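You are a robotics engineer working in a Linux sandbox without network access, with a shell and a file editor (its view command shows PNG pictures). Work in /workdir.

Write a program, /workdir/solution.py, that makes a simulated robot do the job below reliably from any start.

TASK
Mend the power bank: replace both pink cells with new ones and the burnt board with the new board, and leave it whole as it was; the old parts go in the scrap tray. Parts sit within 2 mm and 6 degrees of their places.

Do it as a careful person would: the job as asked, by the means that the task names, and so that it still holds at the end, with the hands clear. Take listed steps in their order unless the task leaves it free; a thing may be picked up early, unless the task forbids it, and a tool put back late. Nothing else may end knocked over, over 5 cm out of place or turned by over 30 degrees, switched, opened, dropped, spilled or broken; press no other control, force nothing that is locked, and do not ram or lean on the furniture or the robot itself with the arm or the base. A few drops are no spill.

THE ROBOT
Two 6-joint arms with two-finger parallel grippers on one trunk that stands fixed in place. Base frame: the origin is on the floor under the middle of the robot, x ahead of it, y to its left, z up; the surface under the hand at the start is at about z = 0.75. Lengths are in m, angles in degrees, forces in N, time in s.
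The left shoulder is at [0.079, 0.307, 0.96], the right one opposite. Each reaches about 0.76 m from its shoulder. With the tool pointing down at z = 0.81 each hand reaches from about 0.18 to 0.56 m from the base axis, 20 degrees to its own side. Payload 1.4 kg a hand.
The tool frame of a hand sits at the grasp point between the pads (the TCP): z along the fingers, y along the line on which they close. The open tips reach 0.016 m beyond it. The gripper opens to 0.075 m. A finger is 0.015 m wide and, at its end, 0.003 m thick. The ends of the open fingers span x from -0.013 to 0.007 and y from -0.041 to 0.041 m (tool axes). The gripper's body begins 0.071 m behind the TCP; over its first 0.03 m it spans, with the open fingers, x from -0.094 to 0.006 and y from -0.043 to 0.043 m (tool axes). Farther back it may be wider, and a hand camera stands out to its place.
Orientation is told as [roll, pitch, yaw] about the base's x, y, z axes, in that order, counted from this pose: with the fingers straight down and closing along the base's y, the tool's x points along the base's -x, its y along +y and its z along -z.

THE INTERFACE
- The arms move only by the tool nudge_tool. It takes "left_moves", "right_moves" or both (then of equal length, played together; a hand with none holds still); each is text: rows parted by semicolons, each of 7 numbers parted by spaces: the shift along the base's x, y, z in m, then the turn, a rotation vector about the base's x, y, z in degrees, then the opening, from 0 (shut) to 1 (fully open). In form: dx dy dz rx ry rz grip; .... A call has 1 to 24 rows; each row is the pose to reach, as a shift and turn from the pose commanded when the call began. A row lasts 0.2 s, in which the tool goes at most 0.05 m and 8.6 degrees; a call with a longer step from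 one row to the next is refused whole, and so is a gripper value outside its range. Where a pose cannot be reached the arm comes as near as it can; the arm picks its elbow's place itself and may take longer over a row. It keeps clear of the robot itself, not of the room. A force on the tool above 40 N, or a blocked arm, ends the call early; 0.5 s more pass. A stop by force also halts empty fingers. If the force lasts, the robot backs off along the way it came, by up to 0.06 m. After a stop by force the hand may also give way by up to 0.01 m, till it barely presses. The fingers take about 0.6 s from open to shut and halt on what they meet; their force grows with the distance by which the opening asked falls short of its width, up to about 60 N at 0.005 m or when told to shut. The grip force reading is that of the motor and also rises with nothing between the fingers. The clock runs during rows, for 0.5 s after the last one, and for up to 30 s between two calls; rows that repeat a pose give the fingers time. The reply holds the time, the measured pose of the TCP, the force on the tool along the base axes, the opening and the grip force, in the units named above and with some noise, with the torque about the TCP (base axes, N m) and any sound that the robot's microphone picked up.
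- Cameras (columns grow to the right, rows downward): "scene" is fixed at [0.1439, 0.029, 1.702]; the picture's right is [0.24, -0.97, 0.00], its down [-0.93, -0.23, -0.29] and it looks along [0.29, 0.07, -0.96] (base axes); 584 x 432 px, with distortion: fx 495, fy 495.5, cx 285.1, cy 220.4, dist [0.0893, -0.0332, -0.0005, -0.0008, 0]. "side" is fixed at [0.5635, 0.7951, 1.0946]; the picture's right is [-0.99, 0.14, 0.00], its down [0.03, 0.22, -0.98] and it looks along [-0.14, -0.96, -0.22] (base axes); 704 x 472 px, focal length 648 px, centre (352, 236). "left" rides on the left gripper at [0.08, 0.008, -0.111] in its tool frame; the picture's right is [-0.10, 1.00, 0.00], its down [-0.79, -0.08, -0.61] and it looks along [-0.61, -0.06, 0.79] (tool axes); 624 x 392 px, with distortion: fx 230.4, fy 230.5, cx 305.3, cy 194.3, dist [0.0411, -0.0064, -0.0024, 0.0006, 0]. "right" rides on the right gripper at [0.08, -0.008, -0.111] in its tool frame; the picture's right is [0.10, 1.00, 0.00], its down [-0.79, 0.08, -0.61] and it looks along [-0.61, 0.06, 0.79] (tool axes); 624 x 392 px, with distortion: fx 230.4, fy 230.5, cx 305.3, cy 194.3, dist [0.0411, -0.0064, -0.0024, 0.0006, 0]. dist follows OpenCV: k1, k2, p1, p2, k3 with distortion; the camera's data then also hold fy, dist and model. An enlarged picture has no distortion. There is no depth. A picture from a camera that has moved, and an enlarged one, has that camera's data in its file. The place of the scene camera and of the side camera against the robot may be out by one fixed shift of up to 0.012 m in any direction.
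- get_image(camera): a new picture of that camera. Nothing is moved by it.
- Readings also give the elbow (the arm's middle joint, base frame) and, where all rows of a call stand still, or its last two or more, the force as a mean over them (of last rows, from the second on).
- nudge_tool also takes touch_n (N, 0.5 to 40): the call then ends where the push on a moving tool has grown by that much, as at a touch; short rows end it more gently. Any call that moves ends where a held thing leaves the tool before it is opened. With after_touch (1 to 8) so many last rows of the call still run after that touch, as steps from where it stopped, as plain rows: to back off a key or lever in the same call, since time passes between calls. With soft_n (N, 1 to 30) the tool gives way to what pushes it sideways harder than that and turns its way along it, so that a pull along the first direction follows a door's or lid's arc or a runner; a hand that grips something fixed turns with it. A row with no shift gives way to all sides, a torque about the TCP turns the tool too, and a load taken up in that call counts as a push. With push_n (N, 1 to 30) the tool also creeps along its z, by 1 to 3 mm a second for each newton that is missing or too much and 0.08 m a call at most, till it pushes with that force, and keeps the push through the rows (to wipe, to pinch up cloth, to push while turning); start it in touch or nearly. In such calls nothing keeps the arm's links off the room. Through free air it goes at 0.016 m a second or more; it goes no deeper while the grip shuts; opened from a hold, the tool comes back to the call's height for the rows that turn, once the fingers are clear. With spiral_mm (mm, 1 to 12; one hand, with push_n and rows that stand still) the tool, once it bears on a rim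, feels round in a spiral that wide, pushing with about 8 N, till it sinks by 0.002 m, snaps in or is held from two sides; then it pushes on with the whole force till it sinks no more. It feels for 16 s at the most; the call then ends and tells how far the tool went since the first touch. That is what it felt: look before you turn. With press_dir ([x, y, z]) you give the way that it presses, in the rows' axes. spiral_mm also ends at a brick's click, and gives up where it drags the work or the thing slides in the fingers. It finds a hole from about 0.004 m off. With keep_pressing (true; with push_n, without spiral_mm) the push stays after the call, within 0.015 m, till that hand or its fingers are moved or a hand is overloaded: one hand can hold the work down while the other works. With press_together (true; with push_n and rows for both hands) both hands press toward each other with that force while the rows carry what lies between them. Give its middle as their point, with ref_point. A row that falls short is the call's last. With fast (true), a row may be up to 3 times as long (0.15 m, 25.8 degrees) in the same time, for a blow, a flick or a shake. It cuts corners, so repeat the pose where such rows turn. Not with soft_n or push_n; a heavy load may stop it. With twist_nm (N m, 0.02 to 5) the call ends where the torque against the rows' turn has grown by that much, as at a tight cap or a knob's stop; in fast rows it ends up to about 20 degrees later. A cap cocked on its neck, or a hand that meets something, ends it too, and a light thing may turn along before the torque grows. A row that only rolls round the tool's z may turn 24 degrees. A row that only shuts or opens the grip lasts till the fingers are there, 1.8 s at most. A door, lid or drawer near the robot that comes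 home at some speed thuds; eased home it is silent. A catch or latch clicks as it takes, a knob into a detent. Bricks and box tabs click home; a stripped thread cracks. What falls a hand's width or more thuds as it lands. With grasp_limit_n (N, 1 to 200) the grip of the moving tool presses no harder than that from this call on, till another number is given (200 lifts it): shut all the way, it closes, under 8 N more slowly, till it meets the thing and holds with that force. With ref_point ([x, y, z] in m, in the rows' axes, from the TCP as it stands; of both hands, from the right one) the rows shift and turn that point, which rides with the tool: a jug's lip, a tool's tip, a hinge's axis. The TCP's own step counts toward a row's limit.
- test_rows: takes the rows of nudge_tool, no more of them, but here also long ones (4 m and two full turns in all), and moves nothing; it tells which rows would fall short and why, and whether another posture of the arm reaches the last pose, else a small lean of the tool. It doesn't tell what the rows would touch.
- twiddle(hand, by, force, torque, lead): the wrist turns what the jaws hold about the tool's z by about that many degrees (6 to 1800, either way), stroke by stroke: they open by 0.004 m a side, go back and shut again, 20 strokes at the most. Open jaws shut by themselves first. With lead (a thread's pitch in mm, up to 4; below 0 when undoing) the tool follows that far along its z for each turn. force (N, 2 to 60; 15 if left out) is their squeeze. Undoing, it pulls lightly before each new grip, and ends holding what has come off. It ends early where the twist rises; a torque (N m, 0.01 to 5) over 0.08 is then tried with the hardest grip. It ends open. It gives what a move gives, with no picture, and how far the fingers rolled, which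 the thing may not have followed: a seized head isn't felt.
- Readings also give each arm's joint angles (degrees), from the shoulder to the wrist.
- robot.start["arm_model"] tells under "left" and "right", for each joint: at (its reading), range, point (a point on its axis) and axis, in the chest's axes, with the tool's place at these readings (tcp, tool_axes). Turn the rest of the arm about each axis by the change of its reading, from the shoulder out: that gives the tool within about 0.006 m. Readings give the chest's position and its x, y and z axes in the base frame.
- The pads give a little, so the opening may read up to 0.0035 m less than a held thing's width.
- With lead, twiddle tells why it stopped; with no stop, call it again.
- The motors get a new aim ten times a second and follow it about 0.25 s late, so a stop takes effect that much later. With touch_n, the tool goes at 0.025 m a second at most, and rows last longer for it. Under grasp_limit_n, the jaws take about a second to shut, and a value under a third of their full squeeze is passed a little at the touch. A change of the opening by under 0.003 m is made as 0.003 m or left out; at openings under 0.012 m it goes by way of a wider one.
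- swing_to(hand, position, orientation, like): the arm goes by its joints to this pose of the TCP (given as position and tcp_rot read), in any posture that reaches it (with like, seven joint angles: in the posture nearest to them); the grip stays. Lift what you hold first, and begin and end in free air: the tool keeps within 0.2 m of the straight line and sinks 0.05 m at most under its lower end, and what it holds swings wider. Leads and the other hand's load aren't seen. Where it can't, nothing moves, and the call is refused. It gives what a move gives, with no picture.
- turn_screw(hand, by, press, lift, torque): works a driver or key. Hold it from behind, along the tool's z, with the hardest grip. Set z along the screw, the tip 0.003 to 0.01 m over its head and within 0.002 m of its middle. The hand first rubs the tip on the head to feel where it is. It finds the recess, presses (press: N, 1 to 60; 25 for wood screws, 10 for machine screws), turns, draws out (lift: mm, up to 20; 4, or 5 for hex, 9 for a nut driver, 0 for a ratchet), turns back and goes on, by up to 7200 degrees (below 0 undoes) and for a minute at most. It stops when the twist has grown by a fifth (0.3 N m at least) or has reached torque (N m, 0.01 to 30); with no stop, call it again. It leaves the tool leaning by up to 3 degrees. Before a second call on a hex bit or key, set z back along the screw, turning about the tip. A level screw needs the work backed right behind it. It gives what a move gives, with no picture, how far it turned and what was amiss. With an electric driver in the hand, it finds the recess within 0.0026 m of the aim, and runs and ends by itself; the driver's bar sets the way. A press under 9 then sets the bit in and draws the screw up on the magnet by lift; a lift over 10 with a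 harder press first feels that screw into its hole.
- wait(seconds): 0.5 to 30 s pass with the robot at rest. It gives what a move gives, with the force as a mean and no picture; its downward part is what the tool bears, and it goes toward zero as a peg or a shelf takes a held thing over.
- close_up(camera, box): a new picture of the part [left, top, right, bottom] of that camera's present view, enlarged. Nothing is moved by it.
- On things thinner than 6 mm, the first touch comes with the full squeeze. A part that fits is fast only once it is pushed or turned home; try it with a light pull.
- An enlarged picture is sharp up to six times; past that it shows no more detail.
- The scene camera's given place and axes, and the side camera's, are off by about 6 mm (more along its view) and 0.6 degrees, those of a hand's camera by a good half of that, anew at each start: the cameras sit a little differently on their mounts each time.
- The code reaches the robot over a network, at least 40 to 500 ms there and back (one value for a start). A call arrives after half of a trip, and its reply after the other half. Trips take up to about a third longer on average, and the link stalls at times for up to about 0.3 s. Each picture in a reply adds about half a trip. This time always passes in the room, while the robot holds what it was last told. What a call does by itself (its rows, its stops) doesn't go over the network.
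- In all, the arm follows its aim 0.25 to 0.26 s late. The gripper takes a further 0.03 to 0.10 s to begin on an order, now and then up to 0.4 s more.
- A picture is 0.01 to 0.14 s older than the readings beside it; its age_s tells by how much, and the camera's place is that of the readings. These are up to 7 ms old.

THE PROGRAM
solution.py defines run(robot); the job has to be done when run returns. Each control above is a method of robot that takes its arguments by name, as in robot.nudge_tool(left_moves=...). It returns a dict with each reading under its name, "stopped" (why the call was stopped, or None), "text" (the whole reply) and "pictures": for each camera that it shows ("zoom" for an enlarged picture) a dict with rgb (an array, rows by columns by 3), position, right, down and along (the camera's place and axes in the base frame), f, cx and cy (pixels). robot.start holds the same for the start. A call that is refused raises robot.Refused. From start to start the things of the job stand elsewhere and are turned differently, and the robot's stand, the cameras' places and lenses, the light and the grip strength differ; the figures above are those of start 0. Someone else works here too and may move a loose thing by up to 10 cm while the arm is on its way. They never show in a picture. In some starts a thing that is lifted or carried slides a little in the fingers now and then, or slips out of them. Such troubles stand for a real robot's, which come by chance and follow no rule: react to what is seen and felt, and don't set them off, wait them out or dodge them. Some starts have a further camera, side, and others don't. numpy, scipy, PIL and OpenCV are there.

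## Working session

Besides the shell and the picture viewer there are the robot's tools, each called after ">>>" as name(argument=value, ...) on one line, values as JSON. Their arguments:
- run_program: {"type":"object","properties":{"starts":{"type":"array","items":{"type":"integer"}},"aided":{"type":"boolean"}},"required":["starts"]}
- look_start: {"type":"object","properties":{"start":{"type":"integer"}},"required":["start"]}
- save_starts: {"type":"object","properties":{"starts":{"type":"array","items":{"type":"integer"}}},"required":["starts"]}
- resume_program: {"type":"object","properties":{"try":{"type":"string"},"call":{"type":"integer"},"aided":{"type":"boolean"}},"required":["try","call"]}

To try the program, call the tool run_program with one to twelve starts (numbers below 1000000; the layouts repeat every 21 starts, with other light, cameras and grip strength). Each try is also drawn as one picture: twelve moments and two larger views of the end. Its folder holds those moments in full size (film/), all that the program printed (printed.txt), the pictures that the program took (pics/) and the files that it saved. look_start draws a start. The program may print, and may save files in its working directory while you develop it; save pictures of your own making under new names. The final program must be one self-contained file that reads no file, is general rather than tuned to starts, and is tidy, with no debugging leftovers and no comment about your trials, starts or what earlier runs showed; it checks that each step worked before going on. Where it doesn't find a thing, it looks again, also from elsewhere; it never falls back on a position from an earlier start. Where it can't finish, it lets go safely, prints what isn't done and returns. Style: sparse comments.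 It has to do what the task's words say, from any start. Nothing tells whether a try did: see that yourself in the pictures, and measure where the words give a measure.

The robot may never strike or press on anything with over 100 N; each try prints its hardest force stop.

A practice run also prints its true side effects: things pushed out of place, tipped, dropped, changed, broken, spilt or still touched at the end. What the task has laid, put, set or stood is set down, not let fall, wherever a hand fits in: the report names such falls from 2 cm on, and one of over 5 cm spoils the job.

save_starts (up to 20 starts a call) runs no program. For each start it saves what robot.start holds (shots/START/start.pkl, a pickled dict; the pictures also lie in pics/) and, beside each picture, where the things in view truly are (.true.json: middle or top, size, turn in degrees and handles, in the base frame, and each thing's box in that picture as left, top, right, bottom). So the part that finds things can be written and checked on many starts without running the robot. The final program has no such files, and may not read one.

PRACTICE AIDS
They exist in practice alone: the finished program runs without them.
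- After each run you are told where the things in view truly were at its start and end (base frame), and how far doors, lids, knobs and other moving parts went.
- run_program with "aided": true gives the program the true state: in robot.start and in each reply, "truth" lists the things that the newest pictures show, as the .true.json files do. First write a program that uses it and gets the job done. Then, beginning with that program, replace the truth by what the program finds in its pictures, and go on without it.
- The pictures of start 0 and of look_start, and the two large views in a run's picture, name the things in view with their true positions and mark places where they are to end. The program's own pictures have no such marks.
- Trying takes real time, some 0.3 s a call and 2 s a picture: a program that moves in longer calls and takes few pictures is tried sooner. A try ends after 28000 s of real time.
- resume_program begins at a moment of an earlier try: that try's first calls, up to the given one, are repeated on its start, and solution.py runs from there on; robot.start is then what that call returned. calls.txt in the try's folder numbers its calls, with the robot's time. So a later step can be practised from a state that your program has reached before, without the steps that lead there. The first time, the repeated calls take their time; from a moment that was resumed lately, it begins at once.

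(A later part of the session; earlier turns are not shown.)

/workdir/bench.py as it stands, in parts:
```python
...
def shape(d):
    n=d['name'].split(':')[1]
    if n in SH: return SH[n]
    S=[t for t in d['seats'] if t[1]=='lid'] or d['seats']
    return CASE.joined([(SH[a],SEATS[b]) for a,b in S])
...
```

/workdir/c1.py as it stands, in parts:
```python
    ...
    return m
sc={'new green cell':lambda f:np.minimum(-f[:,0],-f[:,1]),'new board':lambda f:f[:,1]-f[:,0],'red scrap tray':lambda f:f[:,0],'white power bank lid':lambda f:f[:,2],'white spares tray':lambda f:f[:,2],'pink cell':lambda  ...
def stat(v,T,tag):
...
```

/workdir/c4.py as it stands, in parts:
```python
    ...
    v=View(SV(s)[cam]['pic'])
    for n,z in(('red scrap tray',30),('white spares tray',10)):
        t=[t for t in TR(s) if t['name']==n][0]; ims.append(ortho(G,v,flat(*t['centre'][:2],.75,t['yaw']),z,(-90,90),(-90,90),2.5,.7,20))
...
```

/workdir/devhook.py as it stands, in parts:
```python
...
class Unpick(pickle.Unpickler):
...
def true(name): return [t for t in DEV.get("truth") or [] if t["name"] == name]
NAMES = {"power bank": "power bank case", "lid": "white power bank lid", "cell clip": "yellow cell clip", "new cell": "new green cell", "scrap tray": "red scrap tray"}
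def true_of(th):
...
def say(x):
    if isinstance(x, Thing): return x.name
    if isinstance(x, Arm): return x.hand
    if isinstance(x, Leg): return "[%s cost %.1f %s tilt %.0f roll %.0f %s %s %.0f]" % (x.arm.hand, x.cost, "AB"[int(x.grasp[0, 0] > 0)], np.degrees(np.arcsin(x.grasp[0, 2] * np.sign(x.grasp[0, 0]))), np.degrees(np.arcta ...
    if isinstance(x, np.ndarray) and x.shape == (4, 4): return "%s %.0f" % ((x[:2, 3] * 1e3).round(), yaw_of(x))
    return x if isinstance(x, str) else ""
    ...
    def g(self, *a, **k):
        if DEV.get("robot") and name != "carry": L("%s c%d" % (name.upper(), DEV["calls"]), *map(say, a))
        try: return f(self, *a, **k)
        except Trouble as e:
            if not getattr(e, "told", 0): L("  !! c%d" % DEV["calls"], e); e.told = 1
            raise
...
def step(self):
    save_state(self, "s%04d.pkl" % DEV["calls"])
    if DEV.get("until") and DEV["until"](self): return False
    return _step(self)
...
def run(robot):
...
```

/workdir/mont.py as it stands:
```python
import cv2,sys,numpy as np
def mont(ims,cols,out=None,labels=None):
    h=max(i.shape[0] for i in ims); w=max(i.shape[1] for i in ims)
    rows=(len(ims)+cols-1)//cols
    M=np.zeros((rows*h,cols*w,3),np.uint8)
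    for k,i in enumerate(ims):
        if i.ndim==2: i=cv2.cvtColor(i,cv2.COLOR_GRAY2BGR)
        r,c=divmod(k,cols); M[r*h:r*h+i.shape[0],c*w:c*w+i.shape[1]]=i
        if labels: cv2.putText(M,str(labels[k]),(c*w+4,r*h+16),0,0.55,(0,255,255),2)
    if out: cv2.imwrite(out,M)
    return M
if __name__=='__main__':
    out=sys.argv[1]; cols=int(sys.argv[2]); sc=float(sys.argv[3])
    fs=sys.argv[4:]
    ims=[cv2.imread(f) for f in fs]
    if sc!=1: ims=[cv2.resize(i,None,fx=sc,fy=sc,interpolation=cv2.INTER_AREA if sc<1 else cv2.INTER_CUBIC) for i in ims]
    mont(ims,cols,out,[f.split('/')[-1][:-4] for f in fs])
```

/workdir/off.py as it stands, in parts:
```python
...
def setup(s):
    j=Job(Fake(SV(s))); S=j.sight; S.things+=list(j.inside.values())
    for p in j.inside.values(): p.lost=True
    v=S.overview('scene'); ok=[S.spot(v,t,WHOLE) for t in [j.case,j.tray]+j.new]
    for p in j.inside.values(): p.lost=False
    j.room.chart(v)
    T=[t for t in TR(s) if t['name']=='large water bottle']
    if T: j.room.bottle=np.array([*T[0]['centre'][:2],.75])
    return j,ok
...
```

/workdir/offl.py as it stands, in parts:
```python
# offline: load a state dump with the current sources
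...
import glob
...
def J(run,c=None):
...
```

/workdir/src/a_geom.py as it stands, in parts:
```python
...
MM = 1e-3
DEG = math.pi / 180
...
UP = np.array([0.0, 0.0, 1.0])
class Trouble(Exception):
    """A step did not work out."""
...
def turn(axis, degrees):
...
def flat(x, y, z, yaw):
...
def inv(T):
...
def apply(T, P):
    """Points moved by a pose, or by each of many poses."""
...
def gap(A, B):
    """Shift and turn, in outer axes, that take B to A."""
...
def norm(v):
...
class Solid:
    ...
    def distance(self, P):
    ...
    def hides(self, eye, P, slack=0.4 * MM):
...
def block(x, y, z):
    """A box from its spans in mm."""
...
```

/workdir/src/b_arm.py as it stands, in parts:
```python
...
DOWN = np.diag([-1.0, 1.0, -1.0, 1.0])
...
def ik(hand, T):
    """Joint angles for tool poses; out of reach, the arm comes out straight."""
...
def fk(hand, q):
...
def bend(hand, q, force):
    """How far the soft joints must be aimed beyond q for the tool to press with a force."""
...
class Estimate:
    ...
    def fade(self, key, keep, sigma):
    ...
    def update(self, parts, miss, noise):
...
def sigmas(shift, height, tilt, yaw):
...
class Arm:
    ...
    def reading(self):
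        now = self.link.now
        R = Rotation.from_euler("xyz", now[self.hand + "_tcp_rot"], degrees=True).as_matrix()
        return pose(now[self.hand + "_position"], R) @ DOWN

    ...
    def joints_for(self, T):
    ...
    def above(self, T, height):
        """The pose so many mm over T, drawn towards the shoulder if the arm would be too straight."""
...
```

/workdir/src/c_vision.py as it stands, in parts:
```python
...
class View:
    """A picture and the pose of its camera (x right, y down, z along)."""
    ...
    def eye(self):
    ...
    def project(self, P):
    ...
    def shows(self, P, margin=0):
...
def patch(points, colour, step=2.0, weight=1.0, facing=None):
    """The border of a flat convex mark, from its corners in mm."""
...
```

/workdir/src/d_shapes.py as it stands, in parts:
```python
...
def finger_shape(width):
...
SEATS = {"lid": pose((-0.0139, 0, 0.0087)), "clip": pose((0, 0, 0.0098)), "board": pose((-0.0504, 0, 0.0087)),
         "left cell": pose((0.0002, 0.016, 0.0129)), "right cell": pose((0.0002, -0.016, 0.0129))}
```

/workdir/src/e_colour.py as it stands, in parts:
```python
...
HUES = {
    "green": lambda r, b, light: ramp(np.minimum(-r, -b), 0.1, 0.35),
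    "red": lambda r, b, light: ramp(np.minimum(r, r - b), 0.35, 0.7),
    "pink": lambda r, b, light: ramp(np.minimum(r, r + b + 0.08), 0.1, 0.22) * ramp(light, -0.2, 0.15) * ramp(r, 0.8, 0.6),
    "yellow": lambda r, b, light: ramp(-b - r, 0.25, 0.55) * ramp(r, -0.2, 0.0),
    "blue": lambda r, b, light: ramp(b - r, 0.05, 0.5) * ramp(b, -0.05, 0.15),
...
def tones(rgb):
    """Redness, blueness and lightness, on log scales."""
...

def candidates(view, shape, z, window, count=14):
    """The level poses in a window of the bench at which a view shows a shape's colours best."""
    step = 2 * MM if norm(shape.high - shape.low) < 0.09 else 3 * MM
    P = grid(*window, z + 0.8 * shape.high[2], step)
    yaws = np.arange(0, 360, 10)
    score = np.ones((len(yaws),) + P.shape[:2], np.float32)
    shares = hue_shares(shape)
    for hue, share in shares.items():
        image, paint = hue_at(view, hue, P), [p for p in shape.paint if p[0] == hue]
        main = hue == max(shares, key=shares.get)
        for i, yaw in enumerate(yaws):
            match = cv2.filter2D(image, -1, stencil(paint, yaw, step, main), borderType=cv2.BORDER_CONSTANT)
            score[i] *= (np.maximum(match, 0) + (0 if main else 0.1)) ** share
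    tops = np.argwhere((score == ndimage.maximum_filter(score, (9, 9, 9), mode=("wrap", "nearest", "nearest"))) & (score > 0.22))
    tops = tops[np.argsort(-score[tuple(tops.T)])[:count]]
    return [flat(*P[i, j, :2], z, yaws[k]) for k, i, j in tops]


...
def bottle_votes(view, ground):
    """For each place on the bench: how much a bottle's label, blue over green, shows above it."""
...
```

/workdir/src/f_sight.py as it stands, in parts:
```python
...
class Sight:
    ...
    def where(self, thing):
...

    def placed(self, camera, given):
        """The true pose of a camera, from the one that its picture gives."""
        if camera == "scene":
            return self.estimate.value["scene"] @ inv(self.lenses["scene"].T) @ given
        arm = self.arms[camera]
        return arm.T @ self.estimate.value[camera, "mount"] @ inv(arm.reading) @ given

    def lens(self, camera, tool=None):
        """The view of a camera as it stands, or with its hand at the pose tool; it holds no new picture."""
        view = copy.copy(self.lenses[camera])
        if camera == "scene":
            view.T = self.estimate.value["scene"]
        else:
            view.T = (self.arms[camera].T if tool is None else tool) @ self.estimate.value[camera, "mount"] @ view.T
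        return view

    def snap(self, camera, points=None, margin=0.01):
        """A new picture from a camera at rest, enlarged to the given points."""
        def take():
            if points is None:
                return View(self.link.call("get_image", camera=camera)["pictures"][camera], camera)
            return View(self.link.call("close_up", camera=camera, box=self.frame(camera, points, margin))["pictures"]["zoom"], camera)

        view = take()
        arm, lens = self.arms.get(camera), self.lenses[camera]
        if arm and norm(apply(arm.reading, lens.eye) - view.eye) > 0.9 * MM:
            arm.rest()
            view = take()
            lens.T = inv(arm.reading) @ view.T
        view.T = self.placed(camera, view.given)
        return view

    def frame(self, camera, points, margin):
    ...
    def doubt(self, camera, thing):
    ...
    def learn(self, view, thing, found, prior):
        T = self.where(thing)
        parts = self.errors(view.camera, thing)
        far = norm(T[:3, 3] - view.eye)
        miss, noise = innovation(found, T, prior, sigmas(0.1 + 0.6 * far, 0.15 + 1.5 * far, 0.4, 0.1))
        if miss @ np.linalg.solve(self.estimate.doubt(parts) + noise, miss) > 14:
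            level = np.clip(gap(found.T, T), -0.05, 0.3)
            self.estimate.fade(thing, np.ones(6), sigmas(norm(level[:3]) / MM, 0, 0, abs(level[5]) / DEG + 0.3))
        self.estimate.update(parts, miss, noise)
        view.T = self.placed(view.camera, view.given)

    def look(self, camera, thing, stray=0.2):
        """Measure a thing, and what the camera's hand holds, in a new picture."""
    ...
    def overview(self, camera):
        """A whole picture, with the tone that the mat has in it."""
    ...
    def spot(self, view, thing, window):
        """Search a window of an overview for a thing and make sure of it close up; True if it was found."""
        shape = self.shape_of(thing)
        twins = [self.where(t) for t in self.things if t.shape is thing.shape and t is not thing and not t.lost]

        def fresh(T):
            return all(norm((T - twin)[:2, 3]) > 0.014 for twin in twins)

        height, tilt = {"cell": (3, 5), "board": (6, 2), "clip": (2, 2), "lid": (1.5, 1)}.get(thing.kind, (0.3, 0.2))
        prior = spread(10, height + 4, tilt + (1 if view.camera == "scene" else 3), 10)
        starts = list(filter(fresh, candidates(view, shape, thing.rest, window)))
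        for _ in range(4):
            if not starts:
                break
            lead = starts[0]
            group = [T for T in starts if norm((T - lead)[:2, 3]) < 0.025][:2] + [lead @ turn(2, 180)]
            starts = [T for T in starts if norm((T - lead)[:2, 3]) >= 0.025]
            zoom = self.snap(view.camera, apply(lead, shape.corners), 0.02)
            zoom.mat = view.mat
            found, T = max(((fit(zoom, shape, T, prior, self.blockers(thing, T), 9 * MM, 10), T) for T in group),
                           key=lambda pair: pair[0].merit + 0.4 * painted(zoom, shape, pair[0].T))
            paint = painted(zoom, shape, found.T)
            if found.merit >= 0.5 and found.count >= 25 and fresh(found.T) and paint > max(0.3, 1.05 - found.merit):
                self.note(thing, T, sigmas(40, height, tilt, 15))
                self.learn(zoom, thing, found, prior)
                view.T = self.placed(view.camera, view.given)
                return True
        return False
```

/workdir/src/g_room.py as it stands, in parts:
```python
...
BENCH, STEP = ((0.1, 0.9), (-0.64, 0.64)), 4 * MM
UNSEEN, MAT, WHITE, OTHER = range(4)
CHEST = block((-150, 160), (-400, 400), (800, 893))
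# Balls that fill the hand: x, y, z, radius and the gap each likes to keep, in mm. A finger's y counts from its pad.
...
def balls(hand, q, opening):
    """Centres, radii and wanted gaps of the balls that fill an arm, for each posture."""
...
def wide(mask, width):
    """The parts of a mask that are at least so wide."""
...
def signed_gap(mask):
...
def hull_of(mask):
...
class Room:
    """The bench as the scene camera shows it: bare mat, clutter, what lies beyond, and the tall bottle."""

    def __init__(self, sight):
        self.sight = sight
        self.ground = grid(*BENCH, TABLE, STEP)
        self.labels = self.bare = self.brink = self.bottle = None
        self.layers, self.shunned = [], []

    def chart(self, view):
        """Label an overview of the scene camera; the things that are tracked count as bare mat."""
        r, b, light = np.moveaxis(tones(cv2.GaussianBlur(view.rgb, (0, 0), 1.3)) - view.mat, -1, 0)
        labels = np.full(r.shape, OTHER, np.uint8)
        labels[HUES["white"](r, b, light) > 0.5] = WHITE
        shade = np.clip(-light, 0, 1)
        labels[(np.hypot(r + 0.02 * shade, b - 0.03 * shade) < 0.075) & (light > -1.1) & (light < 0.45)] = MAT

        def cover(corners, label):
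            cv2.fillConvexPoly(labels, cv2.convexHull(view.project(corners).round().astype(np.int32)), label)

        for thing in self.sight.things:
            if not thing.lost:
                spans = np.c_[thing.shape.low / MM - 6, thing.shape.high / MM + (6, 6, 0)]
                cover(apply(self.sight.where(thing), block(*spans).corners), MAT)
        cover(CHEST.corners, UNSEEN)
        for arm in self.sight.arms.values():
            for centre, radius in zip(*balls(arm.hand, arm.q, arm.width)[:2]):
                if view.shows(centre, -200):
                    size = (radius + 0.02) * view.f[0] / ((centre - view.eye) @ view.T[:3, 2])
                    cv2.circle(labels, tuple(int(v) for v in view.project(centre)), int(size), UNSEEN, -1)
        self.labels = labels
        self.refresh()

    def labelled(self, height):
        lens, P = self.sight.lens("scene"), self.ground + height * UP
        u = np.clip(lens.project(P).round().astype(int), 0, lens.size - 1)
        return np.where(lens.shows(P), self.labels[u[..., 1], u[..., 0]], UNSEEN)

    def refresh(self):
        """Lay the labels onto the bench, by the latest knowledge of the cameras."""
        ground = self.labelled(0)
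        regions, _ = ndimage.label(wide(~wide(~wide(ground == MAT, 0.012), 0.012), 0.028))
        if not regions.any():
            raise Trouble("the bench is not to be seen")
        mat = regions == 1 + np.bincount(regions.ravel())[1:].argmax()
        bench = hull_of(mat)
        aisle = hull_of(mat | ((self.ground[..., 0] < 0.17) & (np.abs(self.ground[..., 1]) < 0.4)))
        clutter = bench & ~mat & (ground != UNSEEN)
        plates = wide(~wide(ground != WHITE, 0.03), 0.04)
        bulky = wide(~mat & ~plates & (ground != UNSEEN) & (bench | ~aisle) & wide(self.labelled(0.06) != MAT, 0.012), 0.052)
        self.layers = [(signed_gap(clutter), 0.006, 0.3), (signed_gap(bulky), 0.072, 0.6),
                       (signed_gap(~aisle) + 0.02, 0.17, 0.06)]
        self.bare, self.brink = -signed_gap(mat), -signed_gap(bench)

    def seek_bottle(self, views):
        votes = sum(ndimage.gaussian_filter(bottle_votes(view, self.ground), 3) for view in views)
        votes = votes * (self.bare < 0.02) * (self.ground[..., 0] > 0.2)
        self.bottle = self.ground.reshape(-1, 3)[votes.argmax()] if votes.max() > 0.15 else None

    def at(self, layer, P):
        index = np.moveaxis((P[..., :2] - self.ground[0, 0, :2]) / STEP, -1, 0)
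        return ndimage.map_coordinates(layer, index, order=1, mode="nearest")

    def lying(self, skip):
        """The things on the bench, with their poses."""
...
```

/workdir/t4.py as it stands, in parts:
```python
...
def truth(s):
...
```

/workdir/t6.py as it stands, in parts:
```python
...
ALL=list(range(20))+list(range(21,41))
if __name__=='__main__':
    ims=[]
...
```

```bash
cd /workdir && python3 - <<'E'
from offl import *
j=J('036_start16',339); th=j.new['right cell'] if not j.new['right cell'].seat else j.new['left cell']
leg=j.planner.leg(th,(j.sight.where(j.case)@SEATS['right cell'])[None],np.zeros(1),True); print(say(leg))
T=j.sight.where(th)@leg.roll@leg.grasp
for h in (60,30,23,17,11,7,4,0):
    q=leg.arm.joints_for(leg.arm.above(T,h)); P,r,w=balls('left',q,31); g=CHEST.distance(P)-r; i=g.argmin(); print(h,i,round(g[i]*1e3),(P[i]*1e3).round())
print(open('runs/036_start16/calls.txt').read().splitlines()[339:353])
j=J('036_start12',31); q=np.array([18,17,149,-20,72,64.])
for N in (0,9,14,18):
    P,r,w=balls('right',q+bend('right',q,-N*UP),0); g=CHEST.distance(P)-r; i=g.argmin(); print(N,i,round(g[i]*1e3),(P[i]*1e3).round())
import cv2
from mont import mont
import re
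ids=[int(m[1]) for m in re.finditer(r'    f(\d+) ',open('runs/036_start16/log.txt').read().split('PICK_UP c196')[1].split('!!')[0])]
ims=[cv2.resize(cv2.imread(f'runs/036_start{s}/f{i:04d}.jpg'),(400,250),interpolation=cv2.INTER_AREA) for s,i in ((18,192),(18,193),(18,196),(16,ids[0]),(16,ids[-1]))]
ims.append(cv2.resize(cv2.imread(sorted(glob.glob('runs/036_start16/pics/*scene.png'))[1]),(400,296))[20:270])
mont(ims,3,'v/a.png')
E
```

```text
[left cost 11.2 B tilt -25 roll 0 mat [400.  40.] 60]
60 23 16 [185.  55. 923.]
30 23 11 [185.  54. 893.]
23 23 11 [185.  54. 886.]
17 23 11 [185.  54. 880.]
11 23 11 [185.  54. 874.]
7 23 11 [185.  54. 870.]
4 23 11 [185.  54. 867.]
0 23 11 [185.  54. 863.]
['340 484.1 s nudge_tool', '341 484.2 s close_up', '342 486.2 s nudge_tool', '343 486.3 s close_up', '344 488.1 s nudge_tool', '345 489.5 s nudge_tool', '346 489.6 s close_up', '347 491.2 s nudge_tool', '348 492.6 s nudge_tool', '349 492.7 s close_up', '350 494.1 s nudge_tool', '351 495.3 s nudge_tool', '352 496.5 s nudge_tool', '353 497.3 s swing_to']
0 37 36 [ 221. -112.  889.]
9 37 19 [ 204. -120.  872.]
14 37 8 [ 193. -125.  864.]
18 37 -1 [ 184. -129.  858.]
```

View /workdir/v/a.png

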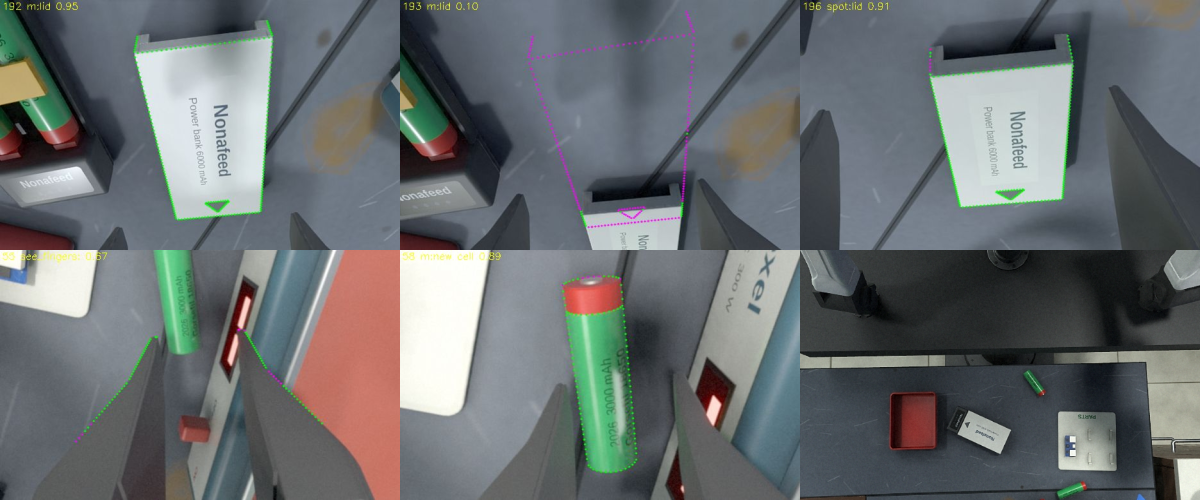

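```bash
cd /workdir
cat > sub.py <<'E'
def sub(f,a,b,n=1):
    f='/workdir/'+('' if '.' in f else 'src/')+(f if '.' in f else {'a':'a_geom','b':'b_arm','c':'c_vision','d':'d_shapes','e':'e_colour','f':'f_sight','g':'g_room','h':'h_plan','i':'i_job'}[f]+'.py')
    s=open(f).read(); assert s.count(a)>=1,(f,a); open(f,'w').write(s.replace(a,b,n))
E
python3 - <<'E'
from sub import sub
# placed
sub('f','''    def placed(self, camera, given):
        """The true pose of a camera, from the one that its picture gives."""
        if camera == "scene":
            return self.estimate.value["scene"] @ inv(self.lenses["scene"].T) @ given
        arm = self.arms[camera]
        return arm.T @ self.estimate.value[camera, "mount"] @ inv(arm.reading) @ given
''','''    def place(self, view):
        """Correct the pose that a picture gives for its camera, by the latest knowledge."""
        lens, arm = self.lenses[view.camera].T, self.arms.get(view.camera)
        if arm:
            view.T = fk(arm.hand, ik(arm.hand, view.given @ inv(lens)) + arm.error) @ arm.mount @ lens
        else:
            view.T = self.estimate.value["scene"] @ inv(lens) @ view.given
        return view
''')
sub('f','''        view.T = self.placed(camera, view.given)
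        return view
''','''        return self.place(view)
''')
sub('f','''        view.T = self.placed(view.camera, view.given)

    def look''','''        self.place(view)

    def look''')
sub('f','''                view.T = self.placed(view.camera, view.given)
''','''                self.place(view)
''')
sub('f','''    def lens(self, camera, tool=None):
        """The view of a camera as it stands, or with its hand at the pose tool; it holds no new picture."""
        view = copy.copy(self.lenses[camera])
        if camera == "scene":
            view.T = self.estimate.value["scene"]
        else:
            view.T = (self.arms[camera].T if tool is None else tool) @ self.estimate.value[camera, "mount"] @ view.T
        return view
''','''    def lens(self, camera):
        """The view of a camera as it stands; it holds no new picture."""
        view, arm = copy.copy(self.lenses[camera]), self.arms.get(camera)
        view.T = arm.T @ arm.mount @ view.T if arm else self.estimate.value["scene"]
        return view
''')
# tilt gate
sub('f','''        if miss @ np.linalg.solve(self.estimate.doubt(parts) + noise, miss) > 14:
            level = np.clip(gap(found.T, T), -0.05, 0.3)
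            self.estimate.fade(thing, np.ones(6), sigmas(norm(level[:3]) / MM, 0, 0, abs(level[5]) / DEG + 0.3))
''','''        step = gap(found.T, T)
        shift, swing = norm(step[:3]) / MM, norm(step[3:]) / DEG + 0.3
        for odd, moved in ((14, sigmas(shift, 0, 0, swing)), (22, sigmas(0, shift, swing, 0))):
            if miss @ np.linalg.solve(self.estimate.doubt(parts) + noise, miss) > odd:
                self.estimate.fade(thing, np.ones(6), moved)
''')
# flips
sub('f','''            group = [T for T in starts if norm((T - lead)[:2, 3]) < 0.025][:2] + [lead @ turn(2, 180)]
''','''            group = [T for T in starts if norm((T - lead)[:2, 3]) < 0.025][:2] + [lead @ F for F in reversals(shape)]
''')
sub('f','''            zoom = self.snap(view.camera, apply(lead, shape.corners), 0.02)
''','''            zoom = self.snap(view.camera, apply(np.array(group), shape.corners).reshape(-1, 3), 0.015)
''')
sub('e','''def candidates(''','''def reversals(shape):
    """Half turns that a shape may be mistaken by: about its middle, and about its largest patch."""
    _, x, y = max(shape.paint, key=lambda patch: np.ptp(patch[1]) * np.ptp(patch[2]))
    return [turn(2, 180)] + [flat(sum(x) * MM, sum(y) * MM, 0, 180)] * (abs(sum(x)) > 20)


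def candidates(''')
# chart
s=open('src/g_room.py').read()
i,k=s.index('    def chart(self, view):'),s.index('    def refresh(self):')
s=s[:i]+'''    def chart(self, view):
        """Label an overview that was just taken; the things that are tracked count as bare mat."""
        r, b, light = np.moveaxis(tones(cv2.GaussianBlur(view.rgb, (0, 0), 1.3)) - view.mat, -1, 0)
        labels = np.full(r.shape, OTHER, np.uint8)
        labels[HUES["white"](r, b, light) > 0.5] = WHITE
        shade = np.clip(-light, 0, 1)
        labels[(np.hypot(r + 0.02 * shade, b - 0.03 * shade) < 0.075) & (light > -1.1) & (light < 0.45)] = MAT

        def cover(corners, label):
            ahead = corners[(corners - view.eye) @ view.T[:3, 2] > 0.01]
            if len(ahead) > 2:
                outline = cv2.convexHull(np.clip(view.project(ahead), -9000, 9000).round().astype(np.int32))
                cv2.fillConvexPoly(labels, outline, label)

        for thing, T in self.lying([]):
            spans = np.c_[thing.shape.low / MM - 6, thing.shape.high / MM + (6, 6, 0)]
            cover(apply(T, block(*spans).corners), MAT)
        for arm in self.sight.arms.values():
            if view.camera == arm.hand:
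                for solid in finger_shape(round(arm.width)).at(arm.T)[:-1]:
                    cover(np.vstack([solid.corners + 4 * MM * d for d in np.r_[np.eye(3), -np.eye(3)]]), UNSEEN)
                continue
            for centre, radius in zip(*balls(arm.hand, arm.q, arm.width)[:2]):
                if view.shows(centre, -200):
                    size = (radius + 0.02) * view.f[0] / ((centre - view.eye) @ view.T[:3, 2])
                    cv2.circle(labels, tuple(int(v) for v in view.project(centre)), int(size), UNSEEN, -1)
        self.charts.append((view, labels))

    def labelled(self, height):
        """What lies behind each place at a height: by the scene camera or, where that sees nothing, by the others."""
        P = self.ground + height * UP
        scene, others = np.full((2,) + P.shape[:2], UNSEEN)
        for view, labels in self.charts:
            u = np.clip(self.sight.place(view).project(P).round().astype(int), 0, view.size - 1)
            seen = view.shows(P) & ~CHEST.hides(view.eye, P.reshape(-1, 3)).reshape(P.shape[:2])
            layer = scene if view.camera == "scene" else others
            np.minimum(layer, np.where(seen, labels[u[..., 1], u[..., 0]], UNSEEN), out=layer)
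        return np.where(scene == UNSEEN, others, scene)

'''+s[k:]
open('src/g_room.py','w').write(s)
sub('g','UNSEEN, MAT, WHITE, OTHER = range(4)','MAT, WHITE, OTHER, UNSEEN = range(4)')
sub('g','block((-150, 160), (-400, 400), (800, 893))','block((-150, 172), (-400, 400), (800, 898))')
sub('g','''        self.labels = self.bare = self.brink = self.bottle = None
        self.layers, self.shunned = [], []''','''        self.bare = self.brink = self.bottle = None
        self.charts, self.layers, self.shunned = [], [], []''')
sub('g','"""The bench as the scene camera shows it','"""The bench as the cameras show it')
sub('g','''
    def seek_bottle(self, views):
        votes = sum(ndimage.gaussian_filter(bottle_votes(view, self.ground), 3) for view in views)
''','''        votes = sum(ndimage.gaussian_filter(bottle_votes(view, self.ground), 3) for view, _ in self.charts)
''')
E
cat > t7.py <<'E'
# charts from the survey pictures of earlier runs
from offl import *
import sys,t4
def load(run):
    j=J(run); j.room.charts=[]; s=j.sight; now=dict(j.link.now)
    fs=[f for f in sorted(glob.glob(f'runs/{run}/pics/*.png')) if 'zoom' not in f and 'side' not in f and 0<int(f.split('/')[-1][:3])<35][:5]
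    for f in fs:
        d=json.load(open(f[:-3]+'json')); d['rgb']=cv2.imread(f)[:,:,::-1]; cam=f.split('_')[-1][:-4]; v=View(d,cam)
        j.link.now.update(now)
        if cam!='scene':
            R=v.given@inv(s.lenses[cam].T); j.link.now[cam+'_position']=R[:3,3]; j.link.now[cam+'_tcp_rot']=Rotation.from_matrix((R@DOWN)[:3,:3]).as_euler('xyz',degrees=True)
        s.snap=lambda c,v=v: s.place(v)
        j.room.chart(s.overview(cam))
    j.link.now.update(now); del s.snap
    j.room.refresh(); return j
def draw(j,run):
    r=j.room; g=r.labelled(0); im=np.array([(120,120,120),(255,255,255),(0,160,255),(0,0,0)],np.uint8)[g]
    im[r.layers[1][0]<0]=(0,0,220); im[(r.bare>0)]=(110,170,110)
    im=np.ascontiguousarray(im); px=lambda p:(int((p[1]+.64)/STEP),int((p[0]-.1)/STEP))
    for t in t4.truth(int(run.split('start')[1])%21):
        if t['name'] in('screen warmer','large water bottle','white spares tray','power bank case','red scrap tray','new green cell'):
            T=flat(*t['centre'],t['yaw']); a,b=np.array(t['size'][:2])/2
            cv2.polylines(im,[np.array([px(p) for p in apply(T,[(a,b,0),(-a,b,0),(-a,-b,0),(a,-b,0)])])],True,(255,0,0),1)
    if r.bottle is not None: cv2.circle(im,px(r.bottle),11,(255,0,255),2)
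    im=np.ascontiguousarray(im[::-1,::-1]); cv2.putText(im,run,(2,195),0,.4,(0,255,255)); return im
if __name__=='__main__':
    from mont import mont
    mont([draw(load(r),r) for r in sys.argv[1:]],4,'v/a.png')
E
python3 t7.py 036_start{0,4,11,12,13,14,15,16,17,18,19,30} 034_start{1,2,3,5,6,7,8,10}
```

```text
(no output)
```

View /workdir/v/a.png

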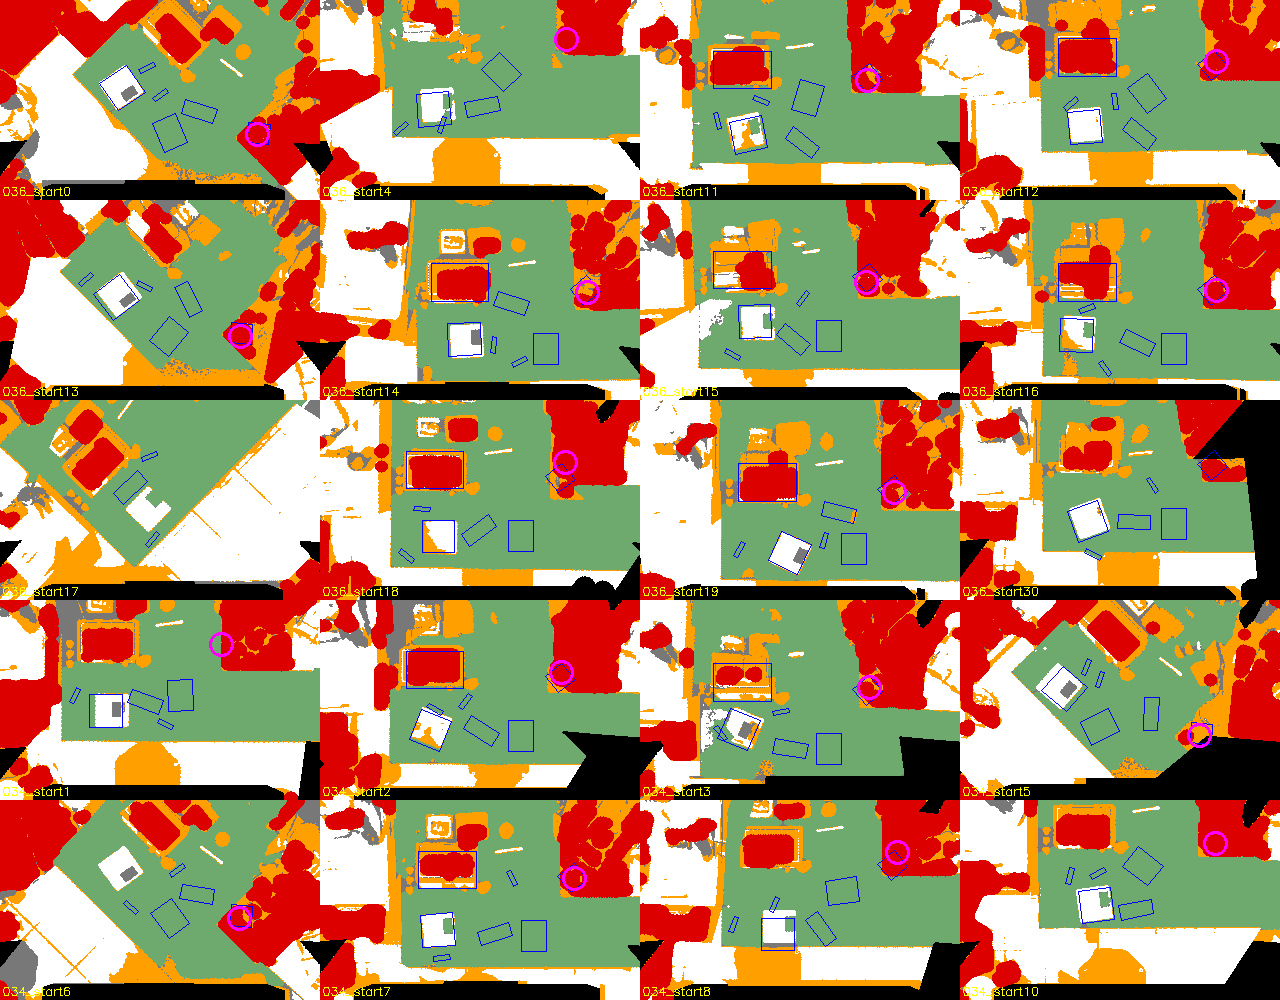

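```bash
cd /workdir && python3 - <<'E'
from sub import sub
s=open('src/g_room.py').read()
i,k=s.index('    def labelled(self, height):'),s.index('    def at(self, layer, P):')
s=s[:i]+'''    def labelled(self, height):
        """For each overview: what it shows behind each place at a height over the bench."""
        P = self.ground + height * UP
        layers = []
        for view, labels in self.charts:
            u = np.clip(self.sight.place(view).project(P).round().astype(int), 0, view.size - 1)
            seen = view.shows(P) & ~CHEST.hides(view.eye, P.reshape(-1, 3)).reshape(P.shape[:2])
            layers.append(np.where(seen, labels[u[..., 1], u[..., 0]], UNSEEN))
        return np.array(layers)

    def refresh(self):
        """Lay the labels onto the bench, by the latest knowledge of the cameras."""
        def open_mat(labels):
            return wide(~wide(labels != MAT, 0.012), 0.028)

        layers = self.labelled(0)
        seen = layers != UNSEEN
        bare = np.array([open_mat(labels) for labels in layers])
        regions, _ = ndimage.label(np.where(seen[0], bare[0], bare.any(0)) | (bare.sum(0) > 2))
        if not regions.any():
            raise Trouble("the bench is not to be seen")
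        mat = regions == 1 + np.bincount(regions.ravel())[1:].argmax()
        bench = hull_of(mat)
        aisle = hull_of(mat | ((self.ground[..., 0] < 0.17) & (np.abs(self.ground[..., 1]) < 0.4)))
        plates = 2 * sum(wide(~wide(labels != WHITE, 0.03), 0.04) for labels in layers) > seen.sum(0)
        carved = sum(wide(labels == MAT, 0.02) for labels in self.labelled(0.055)) > 0
        bulky = wide(~mat & ~plates & ~carved & seen.any(0) & (bench | ~aisle), 0.045)
        self.layers = [(signed_gap(bench & ~mat & seen.any(0)), 0.006, 0.3), (signed_gap(bulky), 0.072, 0.6),
                       (signed_gap(~aisle) + 0.02, 0.17, 0.06)]
        self.bare, self.brink = -signed_gap(mat), -signed_gap(bench)
        votes = sum(ndimage.gaussian_filter(bottle_votes(view, self.ground), 3) for view, _ in self.charts)
        votes = votes * (self.bare < 0.02) * (self.ground[..., 0] > 0.2)
        self.bottle = self.ground.reshape(-1, 3)[votes.argmax()] if votes.max() > 0.15 else None

'''+s[k:]
open('src/g_room.py','w').write(s)
sub('t7.py','g=r.labelled(0);','g=r.labelled(0); g=np.where(g[0]==UNSEEN,g.min(0),g[0]);')
sub('t7.py',"    j.room.refresh(); return j","    t=time.time(); j.room.refresh(); print('%d %.1f'%(len(fs),time.time()-t),end='; '); return j")
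E
python3 t7.py 036_start{0,4,11,12,13,14,15,16,17,18,19,30} 034_start{1,2,3,5,6,7,8,10}
```

```text
5 0.9; 5 0.9; 5 0.9; 5 0.9; 5 0.9; 5 0.9; 5 0.9; 5 0.9; 5 0.9; 4 0.8; 5 0.9; 3 0.6; 5 0.9; 4 0.8; 5 0.9; 5 0.9; 5 0.9; 5 0.9; 5 0.9; 5 0.9; 
```

View /workdir/v/a.png

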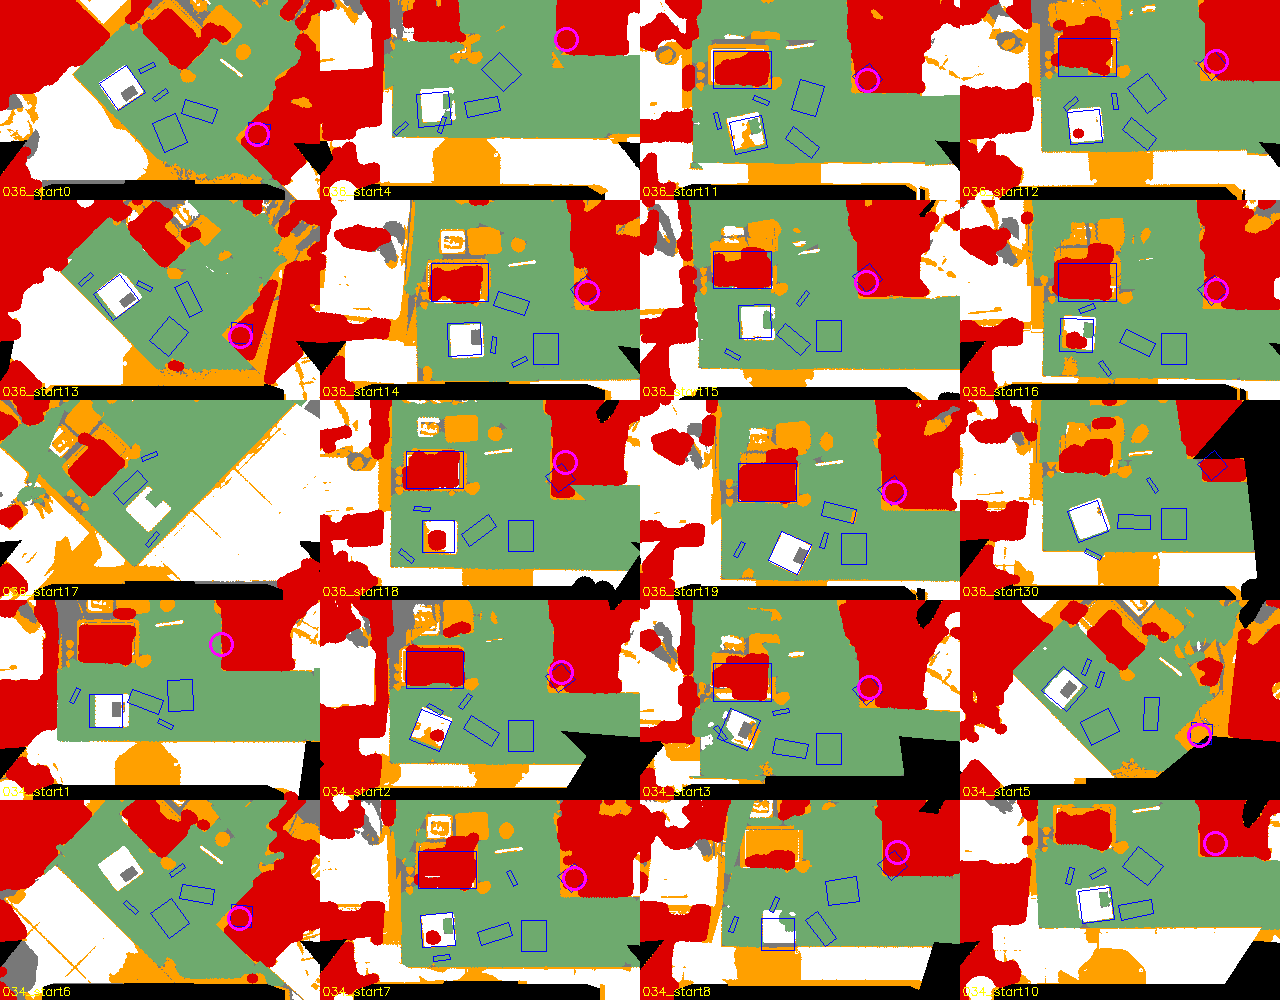

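```bash
cd /workdir && python3 - <<'E'
from sub import sub
sub('g','''        plates = 2 * sum(wide(~wide(labels != WHITE, 0.03), 0.04) for labels in layers) > seen.sum(0)
        carved = sum(wide(labels == MAT, 0.02) for labels in self.labelled(0.055)) > 0
        bulky = wide(~mat & ~plates & ~carved & seen.any(0) & (bench | ~aisle), 0.045)
''','''        plates = 2 * sum(wide(~wide(labels != WHITE, 0.03), 0.04) for labels in layers) >= seen.sum(0)
        seen_through = sum(wide(labels == MAT, 0.02) for labels in self.labelled(0.055))
        doubtful = ~mat & ~plates & (bench | ~aisle) & (seen_through < 2)
        bulky = ndimage.binary_dilation(wide(doubtful, 0.085), iterations=6, mask=wide(doubtful, 0.03))
''')
E
python3 t7.py 036_start{0,4,11,12,13,14,15,16,17,18,19,30} 034_start{1,2,3,5,6,7,8,10} >/dev/null
```

```text
(no output)
```

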